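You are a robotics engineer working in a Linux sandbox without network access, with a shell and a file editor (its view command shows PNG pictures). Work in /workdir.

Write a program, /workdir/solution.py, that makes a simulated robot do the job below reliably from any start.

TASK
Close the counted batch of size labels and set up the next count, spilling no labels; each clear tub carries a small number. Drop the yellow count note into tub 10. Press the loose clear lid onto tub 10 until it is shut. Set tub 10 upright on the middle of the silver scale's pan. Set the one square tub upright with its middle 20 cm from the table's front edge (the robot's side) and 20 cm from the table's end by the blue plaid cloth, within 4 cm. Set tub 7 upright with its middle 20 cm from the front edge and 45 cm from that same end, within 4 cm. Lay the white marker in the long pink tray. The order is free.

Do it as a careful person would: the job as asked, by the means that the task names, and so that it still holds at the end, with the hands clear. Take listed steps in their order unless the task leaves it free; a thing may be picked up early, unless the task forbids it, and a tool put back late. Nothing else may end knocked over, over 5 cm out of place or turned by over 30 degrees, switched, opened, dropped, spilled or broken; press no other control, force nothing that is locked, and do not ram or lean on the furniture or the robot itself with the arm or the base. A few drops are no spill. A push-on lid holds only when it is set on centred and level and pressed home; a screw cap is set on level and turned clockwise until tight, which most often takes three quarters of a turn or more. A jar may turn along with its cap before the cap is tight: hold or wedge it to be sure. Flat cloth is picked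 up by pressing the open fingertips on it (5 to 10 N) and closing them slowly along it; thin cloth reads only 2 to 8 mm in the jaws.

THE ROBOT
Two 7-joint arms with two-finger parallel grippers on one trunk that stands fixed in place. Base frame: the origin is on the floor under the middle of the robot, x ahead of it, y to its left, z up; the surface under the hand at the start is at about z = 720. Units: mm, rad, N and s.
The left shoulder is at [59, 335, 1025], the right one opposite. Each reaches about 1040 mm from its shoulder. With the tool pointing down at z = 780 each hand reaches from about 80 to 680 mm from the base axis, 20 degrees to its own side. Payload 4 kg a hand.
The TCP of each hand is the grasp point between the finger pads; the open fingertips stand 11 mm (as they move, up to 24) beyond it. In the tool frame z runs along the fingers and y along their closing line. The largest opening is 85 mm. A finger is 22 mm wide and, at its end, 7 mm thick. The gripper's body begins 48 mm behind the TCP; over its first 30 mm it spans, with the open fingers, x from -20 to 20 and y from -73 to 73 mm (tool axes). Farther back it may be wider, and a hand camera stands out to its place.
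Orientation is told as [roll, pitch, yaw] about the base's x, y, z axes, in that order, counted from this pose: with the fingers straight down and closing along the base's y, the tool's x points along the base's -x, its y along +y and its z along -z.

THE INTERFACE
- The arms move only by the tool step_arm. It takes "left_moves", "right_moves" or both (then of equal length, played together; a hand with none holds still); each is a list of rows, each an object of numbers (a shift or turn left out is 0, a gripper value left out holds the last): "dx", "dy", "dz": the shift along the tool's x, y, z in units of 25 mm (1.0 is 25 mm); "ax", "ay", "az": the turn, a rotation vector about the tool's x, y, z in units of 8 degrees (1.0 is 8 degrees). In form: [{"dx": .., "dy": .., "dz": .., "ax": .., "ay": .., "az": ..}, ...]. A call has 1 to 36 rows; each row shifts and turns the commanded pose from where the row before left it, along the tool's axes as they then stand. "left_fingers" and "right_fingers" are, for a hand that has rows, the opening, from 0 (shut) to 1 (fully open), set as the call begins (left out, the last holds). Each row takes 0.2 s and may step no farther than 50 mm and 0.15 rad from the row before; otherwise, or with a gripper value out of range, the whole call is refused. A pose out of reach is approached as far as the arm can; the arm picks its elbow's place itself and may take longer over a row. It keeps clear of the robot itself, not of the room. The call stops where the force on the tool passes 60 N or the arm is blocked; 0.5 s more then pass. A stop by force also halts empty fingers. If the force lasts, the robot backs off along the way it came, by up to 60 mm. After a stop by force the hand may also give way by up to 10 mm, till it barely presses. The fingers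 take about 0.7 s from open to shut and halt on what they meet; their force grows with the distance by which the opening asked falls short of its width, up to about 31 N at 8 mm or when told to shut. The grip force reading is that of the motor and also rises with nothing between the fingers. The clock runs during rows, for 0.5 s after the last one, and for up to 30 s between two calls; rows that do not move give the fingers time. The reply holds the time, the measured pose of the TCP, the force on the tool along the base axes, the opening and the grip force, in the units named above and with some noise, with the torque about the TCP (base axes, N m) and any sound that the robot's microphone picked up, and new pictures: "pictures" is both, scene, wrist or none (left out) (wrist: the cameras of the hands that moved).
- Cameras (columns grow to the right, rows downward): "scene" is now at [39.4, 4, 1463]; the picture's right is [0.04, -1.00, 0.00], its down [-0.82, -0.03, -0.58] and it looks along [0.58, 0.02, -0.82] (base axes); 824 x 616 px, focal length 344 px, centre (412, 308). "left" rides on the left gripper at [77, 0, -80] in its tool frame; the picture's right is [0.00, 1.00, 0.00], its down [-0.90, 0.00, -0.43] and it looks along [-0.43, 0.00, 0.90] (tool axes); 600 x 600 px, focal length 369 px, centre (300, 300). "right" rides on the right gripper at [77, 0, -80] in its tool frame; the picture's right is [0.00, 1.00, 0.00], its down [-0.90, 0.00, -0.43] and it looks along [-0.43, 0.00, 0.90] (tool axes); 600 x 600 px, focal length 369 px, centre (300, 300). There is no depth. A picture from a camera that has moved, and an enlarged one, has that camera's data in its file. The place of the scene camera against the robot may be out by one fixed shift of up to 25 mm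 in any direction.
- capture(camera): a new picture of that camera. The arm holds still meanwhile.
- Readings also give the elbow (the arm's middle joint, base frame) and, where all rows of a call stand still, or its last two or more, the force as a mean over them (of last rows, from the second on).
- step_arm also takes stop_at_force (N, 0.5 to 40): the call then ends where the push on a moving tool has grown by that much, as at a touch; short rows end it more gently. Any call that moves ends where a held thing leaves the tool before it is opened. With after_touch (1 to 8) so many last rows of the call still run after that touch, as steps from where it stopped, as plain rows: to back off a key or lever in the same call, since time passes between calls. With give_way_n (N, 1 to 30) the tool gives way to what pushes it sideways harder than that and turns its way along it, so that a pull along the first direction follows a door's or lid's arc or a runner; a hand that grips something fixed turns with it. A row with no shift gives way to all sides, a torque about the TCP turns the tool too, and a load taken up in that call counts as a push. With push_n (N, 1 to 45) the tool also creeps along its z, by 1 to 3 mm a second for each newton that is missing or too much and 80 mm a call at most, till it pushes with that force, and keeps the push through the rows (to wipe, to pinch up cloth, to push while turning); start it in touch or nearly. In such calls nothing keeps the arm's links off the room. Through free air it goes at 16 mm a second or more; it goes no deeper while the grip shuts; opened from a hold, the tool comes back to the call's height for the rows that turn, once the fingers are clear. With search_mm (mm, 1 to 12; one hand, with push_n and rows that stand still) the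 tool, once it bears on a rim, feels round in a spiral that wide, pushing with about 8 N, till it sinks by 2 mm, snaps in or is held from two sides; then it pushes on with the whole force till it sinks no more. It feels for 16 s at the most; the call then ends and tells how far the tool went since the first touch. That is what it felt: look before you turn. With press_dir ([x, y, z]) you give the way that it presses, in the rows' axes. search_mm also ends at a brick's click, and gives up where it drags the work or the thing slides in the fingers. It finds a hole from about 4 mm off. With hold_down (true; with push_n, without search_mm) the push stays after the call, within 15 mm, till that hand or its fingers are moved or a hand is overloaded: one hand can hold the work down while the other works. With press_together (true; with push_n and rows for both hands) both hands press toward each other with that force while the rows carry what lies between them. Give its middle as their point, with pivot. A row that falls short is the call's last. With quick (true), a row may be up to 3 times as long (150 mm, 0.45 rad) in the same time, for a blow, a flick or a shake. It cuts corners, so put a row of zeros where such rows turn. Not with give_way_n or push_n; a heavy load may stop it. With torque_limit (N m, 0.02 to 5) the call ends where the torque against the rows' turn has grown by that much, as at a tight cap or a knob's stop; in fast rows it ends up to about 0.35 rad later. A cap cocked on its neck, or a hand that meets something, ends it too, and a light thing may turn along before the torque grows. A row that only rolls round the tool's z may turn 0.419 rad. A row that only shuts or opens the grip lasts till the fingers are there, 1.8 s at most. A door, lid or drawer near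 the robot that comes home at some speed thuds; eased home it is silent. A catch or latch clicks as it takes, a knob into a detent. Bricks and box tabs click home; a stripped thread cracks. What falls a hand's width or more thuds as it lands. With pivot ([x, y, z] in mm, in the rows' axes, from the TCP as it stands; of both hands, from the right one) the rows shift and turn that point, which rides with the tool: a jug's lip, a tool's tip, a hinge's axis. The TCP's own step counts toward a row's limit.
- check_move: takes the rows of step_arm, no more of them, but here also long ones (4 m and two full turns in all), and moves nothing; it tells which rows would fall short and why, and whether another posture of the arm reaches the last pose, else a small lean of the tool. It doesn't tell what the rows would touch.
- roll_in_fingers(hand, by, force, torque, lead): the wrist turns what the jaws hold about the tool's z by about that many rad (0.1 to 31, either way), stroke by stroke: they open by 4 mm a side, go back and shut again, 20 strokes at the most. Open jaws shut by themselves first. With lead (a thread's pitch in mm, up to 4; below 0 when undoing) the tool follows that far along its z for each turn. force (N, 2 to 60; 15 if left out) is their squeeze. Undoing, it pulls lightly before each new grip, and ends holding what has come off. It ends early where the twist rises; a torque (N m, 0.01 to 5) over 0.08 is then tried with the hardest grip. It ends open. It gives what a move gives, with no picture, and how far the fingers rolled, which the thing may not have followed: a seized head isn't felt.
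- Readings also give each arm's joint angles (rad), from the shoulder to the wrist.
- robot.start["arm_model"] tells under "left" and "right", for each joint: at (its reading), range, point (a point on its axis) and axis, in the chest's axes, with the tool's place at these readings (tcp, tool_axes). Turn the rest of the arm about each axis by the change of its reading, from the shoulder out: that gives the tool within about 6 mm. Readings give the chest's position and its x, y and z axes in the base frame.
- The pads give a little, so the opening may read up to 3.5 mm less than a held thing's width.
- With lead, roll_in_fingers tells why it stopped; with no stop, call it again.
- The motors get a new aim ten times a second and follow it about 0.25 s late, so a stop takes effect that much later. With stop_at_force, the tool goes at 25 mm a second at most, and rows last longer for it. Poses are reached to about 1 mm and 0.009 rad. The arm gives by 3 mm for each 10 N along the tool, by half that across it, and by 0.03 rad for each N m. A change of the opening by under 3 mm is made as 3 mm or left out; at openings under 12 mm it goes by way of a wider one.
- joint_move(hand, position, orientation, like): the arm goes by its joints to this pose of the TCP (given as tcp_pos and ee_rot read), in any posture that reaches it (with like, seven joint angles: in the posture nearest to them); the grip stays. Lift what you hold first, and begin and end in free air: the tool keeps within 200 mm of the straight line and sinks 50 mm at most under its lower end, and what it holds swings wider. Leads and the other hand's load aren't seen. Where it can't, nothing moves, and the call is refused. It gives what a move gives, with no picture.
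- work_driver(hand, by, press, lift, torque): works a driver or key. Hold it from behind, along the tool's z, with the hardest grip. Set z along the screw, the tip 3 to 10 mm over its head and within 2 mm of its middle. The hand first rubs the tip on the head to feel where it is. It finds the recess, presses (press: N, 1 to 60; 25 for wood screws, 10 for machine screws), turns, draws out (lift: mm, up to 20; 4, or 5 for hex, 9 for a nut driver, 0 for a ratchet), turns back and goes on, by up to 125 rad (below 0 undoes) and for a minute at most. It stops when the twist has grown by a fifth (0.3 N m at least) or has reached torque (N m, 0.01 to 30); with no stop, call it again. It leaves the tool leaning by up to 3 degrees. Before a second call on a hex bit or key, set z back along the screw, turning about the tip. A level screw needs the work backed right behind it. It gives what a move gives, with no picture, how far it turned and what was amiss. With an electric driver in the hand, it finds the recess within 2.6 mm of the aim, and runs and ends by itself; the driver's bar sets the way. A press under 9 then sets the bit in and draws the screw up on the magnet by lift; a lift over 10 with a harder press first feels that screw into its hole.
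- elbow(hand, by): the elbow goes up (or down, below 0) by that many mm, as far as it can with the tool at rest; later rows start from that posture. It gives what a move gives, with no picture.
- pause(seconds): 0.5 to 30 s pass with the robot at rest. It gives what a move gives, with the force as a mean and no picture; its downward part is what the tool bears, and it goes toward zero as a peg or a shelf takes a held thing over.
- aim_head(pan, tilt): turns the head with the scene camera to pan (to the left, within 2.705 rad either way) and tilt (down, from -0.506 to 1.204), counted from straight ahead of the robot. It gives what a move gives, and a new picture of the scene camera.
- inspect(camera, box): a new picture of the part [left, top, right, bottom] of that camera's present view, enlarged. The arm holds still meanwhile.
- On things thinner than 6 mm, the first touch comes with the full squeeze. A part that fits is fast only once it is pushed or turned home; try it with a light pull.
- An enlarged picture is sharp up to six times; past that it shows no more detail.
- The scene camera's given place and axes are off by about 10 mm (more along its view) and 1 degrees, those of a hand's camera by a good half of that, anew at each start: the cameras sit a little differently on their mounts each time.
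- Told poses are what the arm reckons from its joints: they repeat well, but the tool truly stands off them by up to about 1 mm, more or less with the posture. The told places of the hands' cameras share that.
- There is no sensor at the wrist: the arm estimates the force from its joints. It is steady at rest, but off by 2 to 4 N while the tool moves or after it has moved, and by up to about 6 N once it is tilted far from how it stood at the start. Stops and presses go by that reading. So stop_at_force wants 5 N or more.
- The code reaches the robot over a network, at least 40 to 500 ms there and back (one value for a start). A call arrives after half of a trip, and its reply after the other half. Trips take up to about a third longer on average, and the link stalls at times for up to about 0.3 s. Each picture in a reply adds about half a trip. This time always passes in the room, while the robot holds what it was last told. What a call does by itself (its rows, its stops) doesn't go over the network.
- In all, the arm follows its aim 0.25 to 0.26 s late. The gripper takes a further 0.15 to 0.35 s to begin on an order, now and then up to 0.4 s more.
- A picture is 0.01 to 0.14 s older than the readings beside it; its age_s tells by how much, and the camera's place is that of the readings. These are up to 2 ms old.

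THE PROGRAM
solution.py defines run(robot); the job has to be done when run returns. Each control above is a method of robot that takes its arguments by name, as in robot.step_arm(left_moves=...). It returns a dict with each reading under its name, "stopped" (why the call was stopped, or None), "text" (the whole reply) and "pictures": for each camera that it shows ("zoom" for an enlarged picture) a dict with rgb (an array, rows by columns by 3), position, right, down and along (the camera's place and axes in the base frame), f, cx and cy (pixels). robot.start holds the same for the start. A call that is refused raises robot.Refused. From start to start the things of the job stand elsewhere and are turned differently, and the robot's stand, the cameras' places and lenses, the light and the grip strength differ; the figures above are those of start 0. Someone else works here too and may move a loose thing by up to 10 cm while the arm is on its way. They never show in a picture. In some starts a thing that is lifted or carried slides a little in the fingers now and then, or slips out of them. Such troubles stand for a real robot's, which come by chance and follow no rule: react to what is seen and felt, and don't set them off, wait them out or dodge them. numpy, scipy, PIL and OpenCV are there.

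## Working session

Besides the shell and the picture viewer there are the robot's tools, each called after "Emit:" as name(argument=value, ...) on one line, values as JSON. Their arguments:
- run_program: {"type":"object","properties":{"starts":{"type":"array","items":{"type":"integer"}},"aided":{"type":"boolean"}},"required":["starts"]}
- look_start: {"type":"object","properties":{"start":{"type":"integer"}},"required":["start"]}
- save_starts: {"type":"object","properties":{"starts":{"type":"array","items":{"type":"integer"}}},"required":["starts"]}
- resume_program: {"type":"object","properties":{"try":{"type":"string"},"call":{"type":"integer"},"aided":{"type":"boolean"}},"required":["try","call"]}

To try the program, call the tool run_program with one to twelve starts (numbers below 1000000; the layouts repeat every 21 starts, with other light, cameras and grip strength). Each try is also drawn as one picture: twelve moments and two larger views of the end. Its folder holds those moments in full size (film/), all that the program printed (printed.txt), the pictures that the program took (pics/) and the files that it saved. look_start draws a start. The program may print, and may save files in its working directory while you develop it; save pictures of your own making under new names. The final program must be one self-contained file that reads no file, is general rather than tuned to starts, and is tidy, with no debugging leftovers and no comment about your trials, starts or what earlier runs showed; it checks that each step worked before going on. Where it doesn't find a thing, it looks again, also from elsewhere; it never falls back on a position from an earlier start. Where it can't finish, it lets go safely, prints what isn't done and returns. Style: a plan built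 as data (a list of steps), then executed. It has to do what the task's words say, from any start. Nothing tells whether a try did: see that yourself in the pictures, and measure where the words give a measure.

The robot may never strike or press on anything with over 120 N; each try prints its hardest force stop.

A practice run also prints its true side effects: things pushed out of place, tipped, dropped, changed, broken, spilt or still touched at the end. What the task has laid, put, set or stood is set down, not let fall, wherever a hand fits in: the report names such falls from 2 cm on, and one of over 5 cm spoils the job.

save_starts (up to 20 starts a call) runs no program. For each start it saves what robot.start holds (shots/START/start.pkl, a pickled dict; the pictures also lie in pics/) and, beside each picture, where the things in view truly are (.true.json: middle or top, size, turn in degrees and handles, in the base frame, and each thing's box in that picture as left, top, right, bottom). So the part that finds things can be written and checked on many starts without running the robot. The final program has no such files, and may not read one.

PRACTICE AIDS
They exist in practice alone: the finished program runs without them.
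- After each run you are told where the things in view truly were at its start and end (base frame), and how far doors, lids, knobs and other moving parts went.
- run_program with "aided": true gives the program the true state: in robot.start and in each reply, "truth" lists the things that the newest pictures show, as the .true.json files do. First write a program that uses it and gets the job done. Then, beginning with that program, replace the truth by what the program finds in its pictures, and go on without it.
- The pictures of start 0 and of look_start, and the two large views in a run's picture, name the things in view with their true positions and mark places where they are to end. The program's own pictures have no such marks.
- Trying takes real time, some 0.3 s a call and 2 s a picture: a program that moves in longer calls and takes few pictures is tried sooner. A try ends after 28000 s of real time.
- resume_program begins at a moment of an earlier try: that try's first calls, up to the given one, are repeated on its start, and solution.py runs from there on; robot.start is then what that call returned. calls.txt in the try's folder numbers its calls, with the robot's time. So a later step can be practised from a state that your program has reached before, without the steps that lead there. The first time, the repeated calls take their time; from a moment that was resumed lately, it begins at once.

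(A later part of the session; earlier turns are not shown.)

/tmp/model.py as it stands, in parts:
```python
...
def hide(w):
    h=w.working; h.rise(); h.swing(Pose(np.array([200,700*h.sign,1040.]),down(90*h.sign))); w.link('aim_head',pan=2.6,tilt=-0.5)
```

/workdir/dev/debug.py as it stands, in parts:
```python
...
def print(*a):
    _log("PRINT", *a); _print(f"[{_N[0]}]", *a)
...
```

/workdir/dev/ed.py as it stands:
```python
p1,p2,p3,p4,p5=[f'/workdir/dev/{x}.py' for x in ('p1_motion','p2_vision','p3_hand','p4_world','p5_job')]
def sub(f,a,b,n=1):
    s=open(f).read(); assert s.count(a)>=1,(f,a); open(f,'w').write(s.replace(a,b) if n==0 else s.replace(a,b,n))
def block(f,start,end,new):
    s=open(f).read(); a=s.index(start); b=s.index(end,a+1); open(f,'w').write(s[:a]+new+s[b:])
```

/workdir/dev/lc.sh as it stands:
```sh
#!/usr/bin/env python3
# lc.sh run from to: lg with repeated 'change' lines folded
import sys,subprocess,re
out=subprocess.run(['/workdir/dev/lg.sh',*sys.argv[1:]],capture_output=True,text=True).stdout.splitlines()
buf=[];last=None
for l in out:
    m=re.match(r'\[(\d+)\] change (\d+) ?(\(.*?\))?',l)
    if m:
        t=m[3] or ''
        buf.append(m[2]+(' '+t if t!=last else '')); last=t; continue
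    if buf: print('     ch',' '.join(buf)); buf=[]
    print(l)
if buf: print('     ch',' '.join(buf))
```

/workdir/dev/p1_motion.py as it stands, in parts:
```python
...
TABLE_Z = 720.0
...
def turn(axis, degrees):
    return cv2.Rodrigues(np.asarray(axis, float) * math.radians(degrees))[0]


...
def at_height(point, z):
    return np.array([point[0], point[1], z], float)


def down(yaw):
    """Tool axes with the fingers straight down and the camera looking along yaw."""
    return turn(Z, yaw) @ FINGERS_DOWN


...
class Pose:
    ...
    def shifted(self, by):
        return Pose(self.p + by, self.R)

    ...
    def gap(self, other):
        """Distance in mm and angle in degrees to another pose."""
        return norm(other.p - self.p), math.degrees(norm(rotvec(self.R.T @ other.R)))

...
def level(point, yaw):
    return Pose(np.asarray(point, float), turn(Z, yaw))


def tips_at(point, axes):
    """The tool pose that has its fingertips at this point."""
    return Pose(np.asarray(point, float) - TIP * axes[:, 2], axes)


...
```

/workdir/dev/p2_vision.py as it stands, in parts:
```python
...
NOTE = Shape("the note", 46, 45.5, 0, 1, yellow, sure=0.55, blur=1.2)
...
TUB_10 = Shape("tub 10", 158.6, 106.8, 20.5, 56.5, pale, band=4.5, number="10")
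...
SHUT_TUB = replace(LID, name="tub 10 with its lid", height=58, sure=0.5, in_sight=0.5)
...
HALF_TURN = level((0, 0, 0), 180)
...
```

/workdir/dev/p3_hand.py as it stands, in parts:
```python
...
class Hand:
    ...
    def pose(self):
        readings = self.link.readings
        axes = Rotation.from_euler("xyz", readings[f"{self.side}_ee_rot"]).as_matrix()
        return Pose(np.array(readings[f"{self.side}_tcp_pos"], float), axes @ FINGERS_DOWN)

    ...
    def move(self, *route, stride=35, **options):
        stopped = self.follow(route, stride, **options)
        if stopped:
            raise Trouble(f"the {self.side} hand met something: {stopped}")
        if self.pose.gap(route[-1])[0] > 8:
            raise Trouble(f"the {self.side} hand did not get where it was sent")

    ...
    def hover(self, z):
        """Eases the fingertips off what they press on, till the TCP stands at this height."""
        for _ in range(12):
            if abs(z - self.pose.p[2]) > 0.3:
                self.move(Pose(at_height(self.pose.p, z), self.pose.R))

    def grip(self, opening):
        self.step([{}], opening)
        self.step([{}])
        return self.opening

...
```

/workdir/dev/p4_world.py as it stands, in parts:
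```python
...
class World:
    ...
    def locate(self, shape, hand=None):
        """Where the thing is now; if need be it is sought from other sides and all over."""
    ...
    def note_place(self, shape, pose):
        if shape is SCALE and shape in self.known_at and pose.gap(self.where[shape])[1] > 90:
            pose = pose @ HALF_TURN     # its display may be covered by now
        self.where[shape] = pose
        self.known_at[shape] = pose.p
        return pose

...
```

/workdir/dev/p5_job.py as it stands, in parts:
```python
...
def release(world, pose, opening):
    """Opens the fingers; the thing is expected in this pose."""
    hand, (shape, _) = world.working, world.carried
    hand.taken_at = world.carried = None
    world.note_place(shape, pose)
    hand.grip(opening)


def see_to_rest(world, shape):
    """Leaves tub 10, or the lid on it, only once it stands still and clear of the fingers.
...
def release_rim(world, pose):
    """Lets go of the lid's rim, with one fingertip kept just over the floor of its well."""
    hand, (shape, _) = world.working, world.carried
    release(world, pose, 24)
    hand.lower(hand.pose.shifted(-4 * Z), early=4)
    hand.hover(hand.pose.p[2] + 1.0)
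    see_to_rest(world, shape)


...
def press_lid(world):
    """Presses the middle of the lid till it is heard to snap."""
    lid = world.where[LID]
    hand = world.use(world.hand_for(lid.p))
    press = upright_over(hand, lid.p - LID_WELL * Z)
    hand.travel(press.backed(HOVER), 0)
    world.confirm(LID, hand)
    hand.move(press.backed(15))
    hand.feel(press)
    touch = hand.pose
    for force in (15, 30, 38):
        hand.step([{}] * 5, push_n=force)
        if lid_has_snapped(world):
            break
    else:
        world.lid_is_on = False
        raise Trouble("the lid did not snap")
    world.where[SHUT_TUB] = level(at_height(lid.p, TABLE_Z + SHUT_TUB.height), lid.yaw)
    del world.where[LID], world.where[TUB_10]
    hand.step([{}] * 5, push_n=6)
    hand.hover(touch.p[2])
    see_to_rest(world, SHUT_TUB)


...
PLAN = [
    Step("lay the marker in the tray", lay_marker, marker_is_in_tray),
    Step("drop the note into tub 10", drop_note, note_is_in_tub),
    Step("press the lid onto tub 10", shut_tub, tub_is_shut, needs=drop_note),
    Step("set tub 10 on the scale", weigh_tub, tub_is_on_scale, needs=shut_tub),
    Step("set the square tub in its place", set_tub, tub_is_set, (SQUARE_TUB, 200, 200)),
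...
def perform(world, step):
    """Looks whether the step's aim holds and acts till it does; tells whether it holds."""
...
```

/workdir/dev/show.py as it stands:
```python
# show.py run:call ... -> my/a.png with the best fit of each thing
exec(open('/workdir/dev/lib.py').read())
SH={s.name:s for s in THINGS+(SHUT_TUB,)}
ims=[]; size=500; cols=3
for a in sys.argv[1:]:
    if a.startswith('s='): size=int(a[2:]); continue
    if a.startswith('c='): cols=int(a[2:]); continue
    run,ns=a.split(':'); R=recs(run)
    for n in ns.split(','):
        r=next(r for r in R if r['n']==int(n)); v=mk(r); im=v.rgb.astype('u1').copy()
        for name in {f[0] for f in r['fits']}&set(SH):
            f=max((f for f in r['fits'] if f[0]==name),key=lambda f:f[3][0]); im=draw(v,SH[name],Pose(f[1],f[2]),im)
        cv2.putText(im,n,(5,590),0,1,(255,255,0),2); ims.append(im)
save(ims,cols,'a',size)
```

```bash
cd /workdir; dev/lc.sh 076_start8409 0 310
```

```text
[1] r 1 f0.28 [457 -15.4 801.2] [0 0 -87] w 23.9 
[2] r 1 [457 -15.4 801.2] [0 0 -87] w 23.9 
[3] r 2 s5 [457.2 -15.2 799.8] [0 0 -87] w 23.9 F [-1.4, -1.8, 4.1] 
[4] r 1 [457.3 -15.5 799.9] [0 0 -87] w 23.9 
[5] r 1 [457.2 -15.9 799.9] [0 0 -87] w 23.9 
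[6] r 1 [457.2 -15.6 799.9] [0 0 -87] w 23.9 
[7] r 1 [457.7 -15.4 801.1] [0 0 -87] w 23.9 
[8] r 1 [457.7 -15.4 801.1] [0 0 -87] w 24.3 
[9] r 1 [457.6 -15.4 801.1] [0 0 -87] w 23.9 
[10] r 1 [457.8 -15.6 800.1] [0 0 -87] w 23.9 
[11] r 1 [457.5 -15.5 801] [0 0 -87] w 23.9 
     ch 8 ([513.0, -13.0], 3.0) 0 0 0
[20] fit the lid [511.9 -13.2 779] yaw 93.2 s 1.00 v 0.50 ERR [-1.1 -0.2] 0.2 truez 778.0 
[21] r 2 [462.3 -17.1 801.1] [0 0 -87] w 23.9 
     ch 2300 ([515.0, -13.0], 2.0) 0 0 0 0
[32] fit the lid [513.6 -13.7 779] yaw 92.9 s 1.00 v 0.53 ERR [-0.4 -0.7] -0.1 truez 778.0 
[33] r 4 [461.8 -17.2 841.7] [0 0 -87] w 23.9 
[33] ===== press the lid onto tub 10
[34] r 3 [462.1 -17.6 899.6] [0 0 -87] w 23.9 
[35] joint r 0 [521.2 -66.2 911.4] [0 15 -80] w 23.9 
[36] r 1 f1.0 [521.1 -66.2 911.6] [0 15 -80] w 85.1 
[37] fit the lid [513.7 -13.5 779] yaw 92.9 s 1.00 v 1.00 ERR [-0.3 -0.5] -0.1 truez 778.0 
[38] r 1 f0.0 [521.1 -66.2 911.6] [0 15 -80] w 0.0 
[39] r 3 [514.2 -13.9 910.2] [0 0 -80] w 0.0 
[40] fit the lid [513.7 -13.6 779] yaw 93.0 s 1.00 v 0.85 ERR [-0.3 -0.6] -0.0 truez 778.0 
[41] r 3 [512.2 -13.1 814.2] [0 0 -80] w 0.0 
[42] r 1 s8 [514.6 -13.3 806.3] [0 0 -80] w 0.0 F [0.0, -1.5, 0.6] 
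[43] r 5 s5 [514.2 -13.3 799.7] [0 0 -80] w 0.0 F [-0.4, -1.8, 0.8] TOUCH5
[44] r 5 {'push_n': 15} [515.2 -12.7 799.4] [0 0 -80] w 0.0 F [-3.1, -4.0, 15.8] 
[45] r 5 {'push_n': 30} [516.6 -11.7 797.9] [1 0 -80] w 0.0 F [-6.1, -6.0, 30.6] ['heard: snap']
[46] r 5 {'push_n': 6} [515.9 -12.4 798.8] [0 0 -80] w 0.0 F [1.2, -1.3, 5.7] 
[47] r 1 [515.6 -12.6 798.8] [1 0 -80] w 0.0 
[48] r 1 [515.4 -12.7 798.8] [1 0 -80] w 0.0 
[49] r 1 [514.9 -12.7 798.6] [1 0 -80] w 0.0 
[50] r 1 [514.5 -13.9 798.7] [1 0 -80] w 0.0 
[51] r 1 [514.1 -14.2 798.7] [0 0 -80] w 0.0 
[52] r 1 [514.5 -14 799.7] [0 0 -80] w 0.0 
     ch 0 ([515.0, -14.0], 2.0) 0 0 0
[61] fit tub 10 with its lid [513.8 -14.1 778] yaw 93.1 s 1.00 v 0.58 ERR [-1.2 -0.1] 0.1 truez 777.0 
[62] r 4 [514.4 -12.9 841.1] [1 0 -80] w 0.0 
[62] PRINT press the lid onto tub 10 True
[62] ===== set tub 10 on the scale
[63] r 3 [514.1 -12.5 899.7] [0 0 -80] w 0.0 
[64] joint r 0 [479.2 -402.4 900.2] [0 15 -80] w 0.0 
[65] r 1 f1.0 [479 -402.2 899.6] [0 15 -80] w 85.1 
[66] r 1 [479.4 -402.6 870.2] [0 15 -80] w 85.1 
[67] fit the scale [469.1 -349.8 737.5] yaw 179.9 s 0.99 v 0.97 ERR [-0.9 0.2] -0.1 truez 729.0 
[68] r 2 [480.2 -410.4 900.6] [0 15 -80] w 85.1 
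[69] joint r 0 [522.8 -66.3 910.3] [0 15 -80] w 85.1 
[70] fit tub 10 with its lid [514 -13.9 778] yaw 93.0 s 1.00 v 1.00 ERR [-1 0.1] -0.0 truez 777.0 
[71] r 1 f0.31 [522.9 -66.2 910.4] [0 15 -80] w 25.5 
[72] r 3 [464.6 -16.5 909.7] [0 0 -87] w 25.5 
[73] fit tub 10 with its lid [514.2 -14.3 778] yaw 93.0 s 1.00 v 0.90 ERR [-0.8 -0.3] 0.0 truez 777.0 
[74] r 3 [464.4 -16.4 833.5] [0 0 -87] w 25.5 
[75] r 3 s8 [463.9 -17.6 805.1] [0 0 -87] w 25.5 F [-0.5, -0.8, 0.6] 
[76] r 5 s5 [464.6 -17.2 798.5] [0 0 -87] w 25.5 F [-0.8, -1.6, 1.8] TOUCH5
[77] r 1 [464.3 -17.2 799.4] [0 0 -87] w 25.5 
[78] r 1 f0.0 [464.4 -17.1 799.6] [0 0 -87] w 12.2 
[79] r 1 [464.4 -17.1 799.6] [0 0 -87] w 12.2 
[80] r 6 [464.1 -16.8 842.6] [0 0 -87] w 12.2 
[81] r 20 [489 -400 843] [0 0 0] w 12.2 
[82] r 11 s5 [487.5 -399.2 817.8] [0 0 0] w 12.2 F [-0.6, -1.3, -0.6] 
[83] r 1 f0.28 [488.3 -399.3 817.9] [0 0 0] w 23.9 
[84] r 1 [488.3 -399.3 817.9] [0 0 0] w 23.9 
[85] r 2 s5 [487.9 -399.3 816.6] [0 0 0] w 23.9 F [-1.5, -0.9, 0.4] TOUCH2
[86] r 1 [488.1 -399.1 817.5] [0 0 0] w 23.9 
     ch 51 ([488.0, -351.0], 90.0) 55 60 54
[95] fit tub 10 with its lid [487.6 -350.7 795.5] yaw -179.8 s 0.94 v 0.41 ERR [-0.4 0.3] 0.2 truez 795.0 
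[96] r 4 [488 -399.9 858] [0 0 0] w 23.9 
[97] r 1 f1.0 [488 -399.8 857.7] [0 0 0] w 85.1 
[98] r 4 [519.4 -367.6 869.5] [0 15 -20] w 85.1 
[99] fit the scale [469.3 -350.1 737.5] yaw 180.0 s 0.79 v 0.93 ERR [-0.7 -0.1] -0.0 truez 729.0 
[100] r 2 [537.2 -367.9 929.4] [0 15 -20] w 85.1 
[101] fit tub 10 with its lid [487.7 -350.5 795.5] yaw -179.8 s 0.88 v 0.77 ERR [-0.3 0.5] 0.2 truez 795.0 
[101] PRINT set tub 10 on the scale True
[103] fit tub 10 with its lid [487.7 -350.6 795.5] yaw -179.8 s 0.91 v 0.74 ERR [-0.3 0.4] 0.2 truez 795.0 
[104] joint r 0 [199.9 -700.2 1039.9] [0 0 -90] w 85.1 
```

```bash
cd /workdir; cat > /tmp/e.py <<'EOF'
exec(open('/workdir/dev/ed.py').read())
block(p3,'    def hover(','    def grip(','''    def hover(self, z):
        """Eases the fingertips off what they press on, till the TCP has risen to this height."""
        for _ in range(12):
            if self.pose.p[2] < z - 0.3:
                self.move(Pose(at_height(self.pose.p, z), self.pose.R))

''')
EOF
python3 /tmp/e.py; dev/lg.sh 037_start2019 66 90; dev/lg.sh 037_start2022 66 84; grep survey runs/037_start2019/log.txt runs/037_start2022/log.txt | cut -c1-120
```

```text
[66] l 1 f0.0 [378 573 733.4] [62 0 -180] w 1.7 
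[67] l 1 [378 573 733.4] [62 0 -180] w 1.7 
[68] l 2 [378.3 574.1 748.2] [62 0 -180] w 1.7 
[69] l 6 [378.6 473.6 793.7] [62 0 -180] w 1.7 
[70] l 10 [379.4 410.7 849.3] [0 0 180] w 1.7 
[71] l 14 [378 97.5 876.5] [0 1 -96] w 1.7 
[72] fit tub 10 [377 97.8 776.5] yaw -5.7 s 0.92 v 0.85 
[73] l 8 [398.8 96.1 842.2] [-39 0 -96] w 1.7 
[74] l 6 s8 [401.1 94.7 786.5] [-39 0 -96] w 1.7 F [1.4, -1.1, 2.2] 
[75] l 1 f0.21 [401.2 94.7 786.9] [-39 0 -96] w 18.5 
[76] l 1 [401.2 94.7 786.8] [-39 0 -96] w 18.5 
[77] l 3 [419.8 93.2 810.4] [-39 0 -96] w 18.5 
[78] l 4 [457.9 89.5 899.9] [-39 0 -96] w 18.5 
[79] joint l 0 [368.1 44.6 909.3] [0 15 -100] w 18.5 
[80] l 1 f1.0 [368.1 44.6 909.3] [0 15 -100] w 85.3 
[81] fit tub 10 [372.6 97.9 776.5] yaw -6.3 s 1.00 v 1.00 
[81] ===== press the lid onto tub 10
[82] joint l 0 [440.2 -123 899.7] [0 15 -100] w 85.3 
[83] l 2 [441.4 -122.4 857] [0 15 -100] w 85.3 ['heard: thud']
[84] fit the lid [449.8 -69.2 724] yaw 0.1 s 1.00 v 1.00 
[85] l 3 [439.5 -133.1 900.2] [0 15 -100] w 85.3 
[86] joint l 0 [363.1 45.7 909.4] [0 15 -100] w 85.3 
[87] fit tub 10 [245.6 169.3 776.5] yaw -90.1 s 0.89 v 0.49 
[88] joint l 0 [218.8 122.9 909.6] [0 15 -120] w 85.3 
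[89] fit tub 10 [243.7 44.6 781.8] yaw -89.3 tilt 4.1 s 0.55 v 0.63 
[90] joint l 0 [381.9 107.4 956.9] [-3 -5 -81] w 85.3 
[66] l 1 f0.0 [431.9 523.6 733.5] [62 0 -180] w 1.2 
[67] l 1 [431.9 523.7 733.5] [62 0 -180] w 1.2 
[68] l 2 [432.7 524.2 749.2] [62 0 180] w 1.2 
[69] l 6 [432.7 422.7 793.8] [62 0 -180] w 1.2 
[70] l 10 [432.8 361.5 850.3] [0 0 -180] w 1.2 
[71] l 13 [473 52.8 875.4] [0 0 113] w 1.2 
[72] fit tub 10 [473.9 52.9 776.5] yaw 23.1 s 1.00 v 0.87 
[73] l 8 [494.9 62.2 841.5] [39 0 113] w 1.2 
[74] l 6 s8 [495.6 62.3 786.7] [39 0 113] w 1.2 F [-1.6, 3.5, -0.9] 
[75] l 1 f0.21 [495.7 62.5 786.8] [39 0 113] w 18.4 
[76] l 1 [495.6 62.4 786.7] [39 0 113] w 18.4 
[77] l 4 [513.7 69.5 810.6] [39 0 113] w 18.4 
[78] l 4 [548.4 84.2 899.8] [39 0 113] w 18.4 ['heard: thud']
[79] joint l 0 [446.9 99.4 909.1] [0 15 120] w 18.4 
[80] l 1 f1.0 [447.2 99.4 909] [0 15 120] w 85.2 
[81] fit tub 10 [358.2 -66.1 776.5] yaw -0.7 s 0.31 v 0.50 
[82] joint l 0 [465.2 62.2 957.2] [3 -5 -99] w 85.2 
[83] fit tub 10 [506.8 -70.3 776.5] yaw -0.2 s 0.62 v 0.92 
[84] l 4 [515.3 -60.8 956.9] [-3 -5 -81] w 85.2 
runs/037_start2019/log.txt:[35] survey the note [488.4 309.9 721. ] 19.3
runs/037_start2019/log.txt:[35] survey the lid [449.9 -69.9 724. ] 0.3
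runs/037_start2019/log.txt:[35] survey tub 10 [377.5  97.9 776.5] -6.1
runs/037_start2019/log.txt:[35] survey tub 7 [778.5 -32.5 762.4] -10.8
runs/037_start2019/log.txt:[35] survey the square tub [697.2 257.1 791.2] -89.8
runs/037_start2019/log.txt:[35] survey the scale [ 420.7 -250.5  737.5] -179.8
runs/037_start2019/log.txt:[35] survey the tray [ 575.6 -184.2  727.5] -89.8
runs/037_start2019/log.txt:[35] survey the marker [676.8  50.1 727. ] 52.6
runs/037_start2022/log.txt:[35] survey the note [541.2 259.2 721. ] 19.1
runs/037_start2022/log.txt:[35] survey the lid [ 500.2 -121.1  724. ] -0.1
runs/037_start2022/log.txt:[35] survey tub 10 [474.2  53.2 776.5] 23.3
runs/037_start2022/log.txt:[35] survey tub 7 [828.2 -85.6 762.4] -11.0
runs/037_start2022/log.txt:[35] survey the square tub [749.2 204.9 791.2] -90.2
runs/037_start2022/log.txt:[35] survey the scale [ 470.3 -300.4  737.5] 180.0
runs/037_start2022/log.txt:[35] survey the tray [ 625.3 -236.3  727.5] -90.1
runs/037_start2022/log.txt:[35] survey the marker [727.1  -2.5 727. ] 52.4
```

```bash
cd /workdir; cat > /tmp/x2.py <<'EOF'
def exp(w):
    h=w.working=w.hands[0]
    tub=w.note_place(TUB_10, w.where[TUB_10])
    w.carried=(NOTE, None)
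    ends=[(end,flip) for end,flip in product((tub, tub @ HALF_TURN), (90, -90))]
    end,flip=min(ends,key=lambda e: sum((e[0] @ tips_at((8, 0, -8.5), turn(Y, 39) @ down(e[1]))).gap(h.pose)))
    inside = end @ tips_at(-15 * Z, down(flip) @ turn(Y, 22))
    release(w, level(at_height(tub.p, TABLE_Z + NOTE.height), 0), 18)
    h.move(inside, stride=10)
    see_to_rest(w, TUB_10)
    for step in PLAN[1:4]:
        print(step.words, perform(w,step))
    w.link('pause',seconds=20)
    w.locate(SHUT_TUB)
    hide(w)
EOF
dev/xr.sh /tmp/x2.py 037_start2022
```

```text
(no output)
```

Emit:
resume_program(try="037_start2022", call=74, aided=true)

```text
start 2022: the program ran to its end; ended at 681 s after 247 calls; force stops 0; side effects: none; picture: runs/077_start2022/film.png
truly, at the start (base frame, mm): count note middle [540.0, 260.0, 721.0], its own corners [[511.0, 273.0, 722.0], [526.0, 232.0, 722.0], [569.0, 247.0, 720.0], [554.0, 288.0, 720.0]], 100% lying open; number 10 tub middle [474.0, 54.0, 749.0], turned -67.0 degrees; kitchen scale pan top [488.0, -300.0, 738.0], turned -90.0 degrees; marker pen middle [734.0, 8.0, 727.0], turned -37.0 degrees; pen tray top [625.0, -235.0, 724.0], turned -90.0 degrees; number 7 tub middle [828.0, -84.0, 742.0], turned -101.0 degrees; square number 8 tub middle [750.0, 206.0, 756.0], turned -90.0 degrees; kitchen scale middle [470.0, -300.0, 729.0], turned -90.0 degrees; tub lid middle [500.0, -120.0, 723.0], turned -90.0 degrees; kitchen scale tare button middle [384.0, -355.0, 739.0], slid to -0.0 (shut 0.0, open 2.0); long pink tray middle [625.0, -235.0, 725.0], turned -90.0 degrees; count slip middle [626.0, -53.0, 724.0], its own corners [[615.0, -45.0, 725.0], [620.0, -66.0, 725.0], [638.0, -62.0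, 725.0], [633.0, -40.0, 725.0]], 100% lying open; filled mailing bag middle [720.0, -413.0, 765.0]; xxxl size label middle [697.0, 243.0, 727.0], its own corners [[703.0, 256.0, 725.0], [689.0, 254.0, 725.0], [692.0, 230.0, 727.0], [706.0, 232.0, 728.0]], 100% lying open; xxxl size label middle [700.0, 214.0, 729.0], its own corners [[709.0, 224.0, 730.0], [695.0, 227.0, 729.0], [691.0, 203.0, 728.0], [704.0, 201.0, 730.0]], 100% lying open; xxxl size label middle [705.0, 236.0, 730.0], its own corners [[709.0, 222.0, 731.0], [718.0, 232.0, 733.0], [702.0, 249.0, 728.0], [692.0, 239.0, 728.0]], 100% lying open
truly, at the end (base frame, mm): count note middle [535.0, -323.0, 779.0], its own corners [[513.0, -304.0, 791.0], [557.0, -304.0, 791.0], [557.0, -341.0, 765.0], [513.0, -341.0, 765.0]], 91% lying open; number 10 tub middle [489.0, -299.0, 767.0], turned -90.0 degrees
truly, parts that move: kitchen scale tare button slides from 0 (shut) to 2 (open) mm: -0 at the start, -0 to -0 on the way, -0 at the end
[27] drop the note into tub 10 True
[109] press the lid onto tub 10 True
[242] set tub 10 on the scale True
calls 247 cpu 5
```

```bash
cd /workdir; dev/lc.sh 077_start2022 0 310 | grep -v "joint\| f1.0"
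```

```text
[1] l 1 f0.21 [495.9 62.6 787.1] [39 0 113] w 18.4 
[2] l 1 [495.8 62.5 787] [39 0 113] w 18.4 
[3] l 18 [470.7 61.5 784] [0 21 113] w 18.4 
     ch 151 ([470.0, 55.0], -67.0) 208 174 183
[12] fit tub 10 [469.6 53.5 776.5] yaw 22.7 s 1.00 v 0.58 ERR [-0.4 -1.5] -0.3 truez 749.0 
[13] l 2 [466.5 62.1 784.8] [0 22 113] w 18.4 
     ch 60 37 53 54
[22] fit tub 10 [470.2 53.4 776.5] yaw 22.8 s 1.00 v 0.59 ERR [0.2 -1.6] -0.2 truez 749.0 
[23] l 4 [466.2 62 824.6] [0 22 113] w 18.4 
[23] ===== drop the note into tub 10
[24] l 3 [457 82.8 899.4] [0 22 113] w 18.4 
[27] fit tub 10 [469.9 53.8 776.5] yaw 22.8 s 1.00 v 1.00 ERR [-0.1 -1.2] -0.2 truez 749.0 
[27] PRINT drop the note into tub 10 True
[27] ===== press the lid onto tub 10
[30] r 2 [490.2 -174.2 857.6] [0 15 -100] w 85.2 
[31] fit the lid [500.6 -121.1 724] yaw -0.1 s 1.00 v 1.00 ERR [0.6 -1.1] -0.1 truez 723.0 
[32] r 3 [488.3 -185.7 900.3] [0 15 -100] w 85.2 
[34] fit tub 10 [470.2 53.7 776.5] yaw 22.9 s 1.00 v 1.00 ERR [0.2 -1.3] -0.1 truez 749.0 
[36] r 1 f0.31 [500.3 -170.9 899.7] [0 0 0] w 25.9 
[37] r 2 [500.5 -170.5 854.8] [0 0 0] w 25.9 
[38] fit the lid [500.4 -119.6 724] yaw -0.1 s 1.00 v 0.88 ERR [0.4 0.4] -0.1 truez 723.0 
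[39] r 3 [500 -170 779.9] [0 0 -0] w 25.9 
[40] r 3 s8 [501 -169.4 751.7] [0 0 -0] w 25.9 F [1.1, 0.1, 2.1] 
[41] r 6 s5 [500.4 -169.8 745.5] [0 0 -0] w 25.9 F [0.1, 0.4, 3.1] TOUCH6
[42] r 1 [500.5 -169.5 745.5] [0 0 -0] w 25.9 
[43] r 1 f0.0 [500.5 -169.4 746.3] [0 0 -0] w 12.0 
[44] r 1 [500.2 -169.8 746.3] [0 0 -0] w 12.0 
[45] r 11 [500.5 -169.8 826.6] [0 0 -0] w 12.0 
[46] r 11 [489.1 8.9 826.7] [0 0 23] w 12.0 
[47] r 3 [477.5 -22.8 845] [0 0 23] w 12.0 
[48] fit tub 10 [469.6 55.3 776.5] yaw 22.7 s 1.00 v 0.58 ERR [-0.4 0.3] -0.3 truez 749.0 
[48] fit the lid [458.9 22.9 823.6] yaw 22.5 tilt 0.2 s 1.00 v 0.44 ERR [-0.1 0.9] -0.5 truez 822.0 tilt 1
[49] r 6 [488.5 10.5 810.4] [0 0 23] w 12.0 
[50] r 1 [488.1 9.1 810.7] [0 0 23] w 12.0 
[51] r 1 [488.6 10.9 810.6] [0 0 23] w 12.0 
[52] r 1 [488 9 810.5] [0 0 23] w 12.0 
[53] r 4 s5 [488.7 9.1 801.2] [0 -1 23] w 12.0 F [0.4, -1.0, 1.5] 
[54] r 1 f0.28 [488.7 9.1 801.2] [0 0 23] w 24.0 
[55] r 1 [488.7 9.1 801.2] [0 0 23] w 24.0 
[56] r 2 s5 [488.9 9.8 800.7] [0 0 23] w 24.0 F [0.4, -0.4, 2.1] TOUCH2
[57] r 1 [487.9 9.4 800.7] [0 0 23] w 24.0 
[58] r 1 [487.9 9.2 801.6] [0 0 23] w 24.0 
     ch 0 ([469.0, 53.0], -67.0) 0 0 0
[67] fit the lid [468.7 54.3 779] yaw 22.3 s 1.00 v 0.59 ERR [0.7 1.3] 0.3 truez 778.0 
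[68] r 4 [488.6 9.6 842.8] [0 -1 23] w 24.0 
[69] r 3 [488.6 9.1 899.9] [0 0 23] w 24.0 
[72] fit the lid [468.4 53.4 779] yaw 22.4 s 1.00 v 1.00 ERR [0.4 0.4] 0.4 truez 778.0 
[73] r 1 f0.0 [523.4 55.7 911.4] [0 15 0] w 0.0 
[74] r 3 [468.2 52.7 910.7] [0 0 -0] w 0.0 
[75] fit the lid [468.6 53.5 779] yaw 22.4 s 1.00 v 0.85 ERR [0.6 0.5] 0.4 truez 778.0 
[76] r 3 [468.7 53.7 814.1] [0 0 -0] w 0.0 
[77] r 1 s8 [467.9 53.2 806.5] [1 0 0] w 0.0 F [-0.4, 0.3, 2.5] 
[78] r 6 s5 [468.7 54.3 800.7] [0 0 -0] w 0.0 F [0.4, -0.4, 2.4] TOUCH6
[79] r 5 {'push_n': 15} [469.5 54.6 799.8] [0 0 -0] w 0.0 F [-1.6, -2.6, 15.9] 
[80] r 5 {'push_n': 30} [470 55.3 798.6] [0 -1 -0] w 0.0 F [-2.6, -5.3, 29.5] ['heard: snap']
[81] r 5 {'push_n': 6} [469.1 54.5 799.2] [0 0 -0] w 0.0 F [2.1, 1.8, 5.1] 
[82] r 1 [468.4 53.7 799.3] [0 0 -0] w 0.0 
[83] r 1 [468.3 53.4 799.4] [0 0 -0] w 0.0 
[84] r 1 [468.3 53.3 800.4] [0 0 -0] w 0.0 
[85] r 1 [468.6 53.6 801.5] [0 0 -0] w 0.0 
     ch 1674 ([468.0, 53.0], -67.0) 1805 23 25 1410 5092 3537 438 372 0 210
[108] fit tub 10 with its lid [469 53.4 778] yaw 22.2 s 1.00 v 0.56 ERR [1 0.4] 0.2 truez 777.0 
[109] r 4 [468.5 53.5 841.1] [0 0 -0] w 0.0 
[109] PRINT press the lid onto tub 10 True
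[109] ===== set tub 10 on the scale
[110] r 3 [467.9 53.7 900.2] [0 0 -0] w 0.0 
[113] r 1 [523.6 -300.1 870.1] [0 15 0] w 85.2 
[114] fit the scale [469.8 -299.8 737.5] yaw -180.0 s 1.00 v 0.91 ERR [-0.2 0.2] 0.0 truez 729.0 
[115] r 2 [531.5 -300.2 900.3] [0 15 0] w 85.2 
[117] fit tub 10 with its lid [467.9 53.1 778] yaw 22.2 s 1.00 v 1.00 ERR [-0.1 0.1] 0.2 truez 777.0 
[119] r 1 f0.31 [486.6 6.8 909] [0 0 -158] w 25.6 
[120] fit tub 10 with its lid [467.6 51.2 778] yaw 22.2 s 1.00 v 0.86 ERR [-0.4 -1.8] 0.2 truez 777.0 
[121] r 3 [486.8 5.3 833.5] [0 0 -157] w 25.6 
[122] r 3 s8 [486.1 5 805.2] [0 0 -158] w 25.6 F [0.5, 0.9, 2.8] 
[123] r 5 s5 [487.3 5.7 799.2] [0 0 -158] w 25.6 F [-0.2, 0.1, 1.5] TOUCH5
[124] r 1 [486.1 5.7 799.5] [0 0 -158] w 25.6 
[125] r 1 f0.0 [486.2 5.9 800.1] [0 0 -158] w 12.0 
[126] r 1 [486.2 5.7 800] [0 0 -158] w 12.0 
[127] r 6 [486.4 5 842.6] [0 0 -158] w 12.0 
[128] r 18 [487.8 -348.5 845.4] [0 0 -180] w 12.0 
[129] r 11 s5 [488.1 -347.8 818.1] [0 0 180] w 12.0 F [0.5, -0.2, 1.9] TOUCH11
[130] r 1 f0.28 [488.1 -347.8 818.2] [0 0 180] w 24.0 
[131] r 1 [488 -347.8 818.1] [0 0 180] w 24.0 
[132] r 2 s5 [488.5 -348 817.4] [0 0 180] w 24.0 F [-0.7, 0.7, 1.4] TOUCH2
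[133] r 1 [487.6 -348.1 818.5] [0 0 180] w 24.0 
     ch 6050 ([489.0, -299.0], -90.0) 5726 4113 2513 5220 779 5152 4461 3734 7165 7778 5532 3341 2593 10241
[164] fit tub 10 with its lid [493.4 -300.5 795.5] yaw 0.1 s 0.88 v 0.32 ERR [4.4 -1.5] 0.1 truez 795.0 
[165] r 2 [493.7 -348.9 817.9] [0 0 180] w 24.0 
     ch 3576 2353 5900 4060 2143 5558 6217 306 513 627 838 1090 1155 2789 3367
[196] fit tub 10 with its lid [495.5 -300.6 795.5] yaw -0.2 s 0.88 v 0.32 ERR [6.5 -1.6] -0.2 truez 795.0 
     ch 1791 2566 1413 660 441 795 162 1098 963 1117 1204 129 871 6 0
[227] fit tub 10 with its lid [495.5 -300.6 795.5] yaw -0.2 s 0.88 v 0.32 ERR [6.5 -1.6] -0.2 truez 795.0 
     ch 7 7 6 7
[236] fit tub 10 with its lid [495.5 -300.6 795.5] yaw -0.2 s 0.88 v 0.32 ERR [6.5 -1.6] -0.2 truez 795.0 
[237] r 4 [493.5 -349.4 858.6] [0 0 180] w 24.0 
[239] r 4 [419.2 -281.2 870.6] [0 15 160] w 85.2 
[240] fit the scale [469.5 -301.4 737.5] yaw 179.8 s 0.81 v 0.96 ERR [-0.5 -1.4] -0.2 truez 729.0 
[241] r 2 [443.7 -282.1 928.4] [0 15 160] w 85.2 
[242] fit tub 10 with its lid [487.9 -300.5 795.5] yaw -0.3 s 0.63 v 1.00 ERR [-1.1 -1.5] -0.3 truez 795.0 
[242] PRINT set tub 10 on the scale True
[244] r 1 [437.6 -282.2 928.7] [0 15 160] w 85.2 
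[245] fit tub 10 with its lid [487.8 -300.4 795.5] yaw -0.3 s 0.80 v 0.78 ERR [-1.2 -1.4] -0.3 truez 795.0 
```

```bash
cd /workdir; python3 dev/show.py 077_start2022:22,67,108,164,227,245 s=420 c=3; grep "change" runs/077_start2022/log.txt | awk 'NR%4==0' | cut -c1-90 | head -30
```

```text
[12]    change 183 ([470.0, 55.0], -67.0) [23, 12, 17, 29]
[22]    change 54 ([470.0, 55.0], -67.0) [23, 12, 17, 29]
[63]    change 0 ([469.0, 53.0], -67.0) [22, 11, 17, 29]
[88]    change 1674 ([468.0, 53.0], -67.0) [52, 45, 25, 33]
[96]    change 1410 ([468.0, 53.0], -67.0) [35, 23, 23, 36]
[104]    change 372 ([468.0, 53.0], -67.0) [48, 48, 6, 5]
[129] t399 step_ r 11 {'stop_at_force': 5} [ 488.1 -347.8  818.1] [  0.   0. 180.] w 12.0 
[140]    change 4113 ([489.0, -299.0], -90.0) [68, 66, 31, 33]
[148]    change 5152 ([489.0, -299.0], -90.0) [71, 70, 34, 35]
[156]    change 7778 ([489.0, -299.0], -90.0) [71, 59, 25, 38]
[164]    change 10241 ([489.0, -299.0], -90.0) [56, 46, 46, 57]
[174]    change 4060 ([489.0, -299.0], -90.0) [65, 40, 35, 60]
[182]    change 306 ([489.0, -299.0], -90.0) [52, 50, 47, 49]
[190]    change 1090 ([489.0, -299.0], -90.0) [49, 45, 46, 50]
[199]    change 1791 ([489.0, -299.0], -90.0) [43, 39, 49, 53]
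[207]    change 441 ([489.0, -299.0], -90.0) [54, 46, 42, 51]
[215]    change 963 ([489.0, -299.0], -90.0) [63, 55, 41, 48]
[223]    change 871 ([489.0, -299.0], -90.0) [71, 71, 45, 45]
[232]    change 7 ([489.0, -299.0], -90.0) [71, 71, 45, 45]
```

View /workdir/my/a.png

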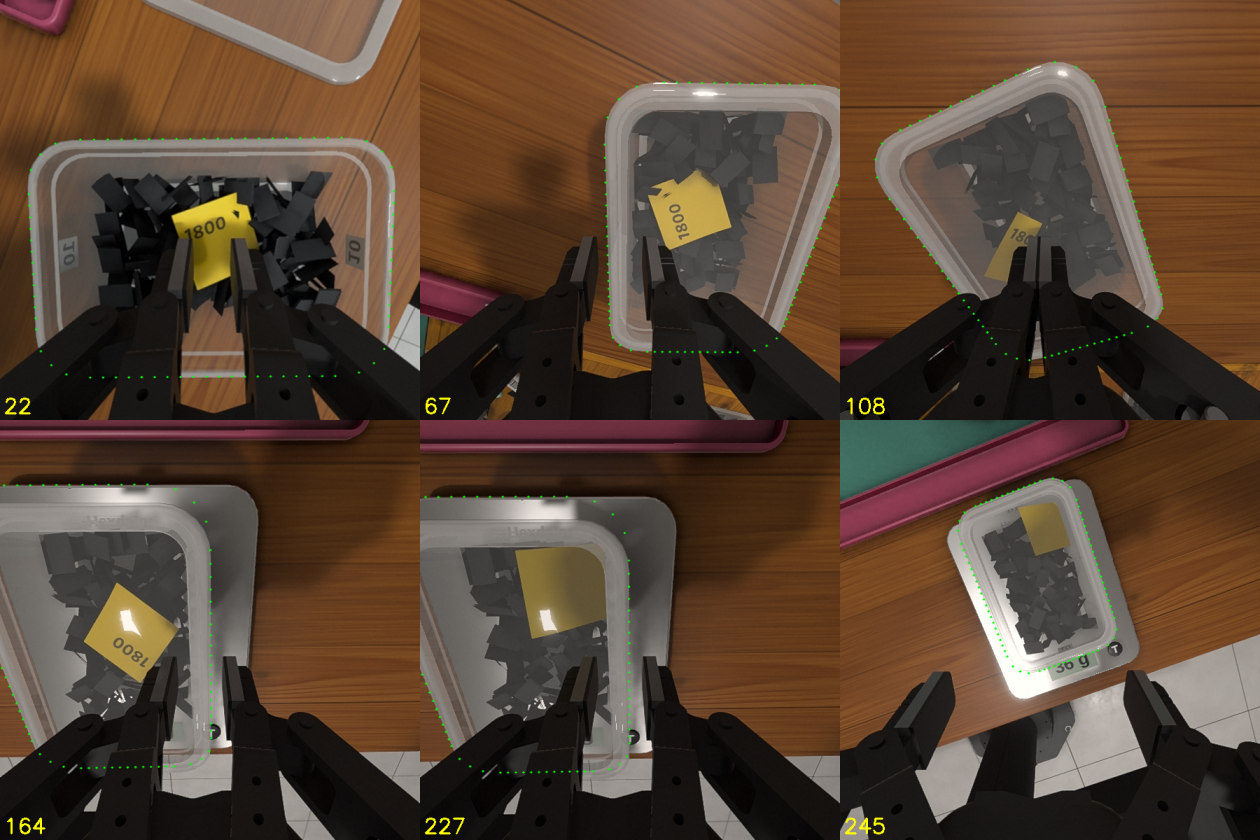

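```bash
cd /workdir; cat > /tmp/e.py <<'EOF'
exec(open('/workdir/dev/ed.py').read())
block(p3,'    def hover(','    def grip(','''    def ease_off(self):
        """Lifts the fingertips off what they press on, by about a millimetre at most."""
        pressed = self.pose.p[2]
        for _ in range(12):
            if self.pose.p[2] < pressed + 0.6:
                self.move(self.pose.shifted(0.8 * Z))

''')
sub(p5,'''    hand.hover(hand.pose.p[2] + 1.0)
''','''    hand.ease_off()
''')
sub(p5,'''    hand.hover(touch.p[2])
''','''    hand.ease_off()
''')
sub(p5,'''    touch = hand.pose
''','')
EOF
python3 /tmp/e.py; dev/xr.sh /tmp/x2.py 037_start2019
```

```text
(no output)
```

Emit:
resume_program(try="037_start2019", call=74, aided=true)

```text
start 2019: the program ran to its end; ended at 660 s after 257 calls; force stops 0; side effects: none; picture: runs/078_start2019/film.png
truly, at the start (base frame, mm): count note middle [490.0, 310.0, 721.0], its own corners [[461.0, 323.0, 722.0], [476.0, 282.0, 722.0], [519.0, 297.0, 720.0], [504.0, 338.0, 720.0]], 100% lying open; number 10 tub middle [378.0, 97.0, 749.0], turned -96.0 degrees; kitchen scale pan top [438.0, -250.0, 738.0], turned -90.0 degrees; marker pen middle [684.0, 58.0, 727.0], turned -37.0 degrees; pen tray top [575.0, -185.0, 724.0], turned -90.0 degrees; number 7 tub middle [778.0, -34.0, 742.0], turned -101.0 degrees; square number 8 tub middle [700.0, 256.0, 756.0], turned -90.0 degrees; long pink tray middle [575.0, -185.0, 725.0], turned -90.0 degrees; tub lid middle [450.0, -70.0, 723.0], turned -90.0 degrees; kitchen scale middle [420.0, -250.0, 729.0], turned -90.0 degrees; count slip middle [576.0, -3.0, 724.0], its own corners [[565.0, 5.0, 725.0], [570.0, -16.0, 725.0], [588.0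, -12.0, 725.0], [583.0, 10.0, 725.0]], 100% lying open; tape tag middle [633.0, 10.0, 721.0], turned -72.0 degrees; filled mailing bag middle [670.0, -363.0, 765.0]; kitchen scale tare button middle [334.0, -305.0, 739.0], slid to -0.0 (shut 0.0, open 2.0); xxxl size label middle [648.0, 293.0, 727.0], its own corners [[653.0, 306.0, 725.0], [639.0, 304.0, 725.0], [642.0, 280.0, 727.0], [656.0, 282.0, 728.0]], 100% lying open; xxxl size label middle [655.0, 286.0, 730.0], its own corners [[659.0, 272.0, 731.0], [668.0, 282.0, 733.0], [652.0, 299.0, 728.0], [642.0, 289.0, 728.0]], 100% lying open
truly, at the end (base frame, mm): count note middle [382.0, -273.0, 764.0], its own corners [[398.0, -290.0, 742.0], [388.0, -297.0, 784.0], [367.0, -256.0, 786.0], [377.0, -249.0, 744.0]], 37% lying open; number 10 tub middle [438.0, -250.0, 767.0], turned -88.0 degrees
truly, parts that move: kitchen scale tare button slides from 0 (shut) to 2 (open) mm: -0 at the start, -0 to -0 on the way, -0 at the end
[33] drop the note into tub 10 True
[85] press the lid onto tub 10: the lid did not snap
[104] press the lid onto tub 10: tub 10 is no longer where it was
[128] press the lid onto tub 10: tub 10 is no longer where it was
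[152] press the lid onto tub 10: tub 10 is no longer where it was
[157] press the lid onto tub 10 False
[253] set tub 10 on the scale True
calls 257 cpu 13
```

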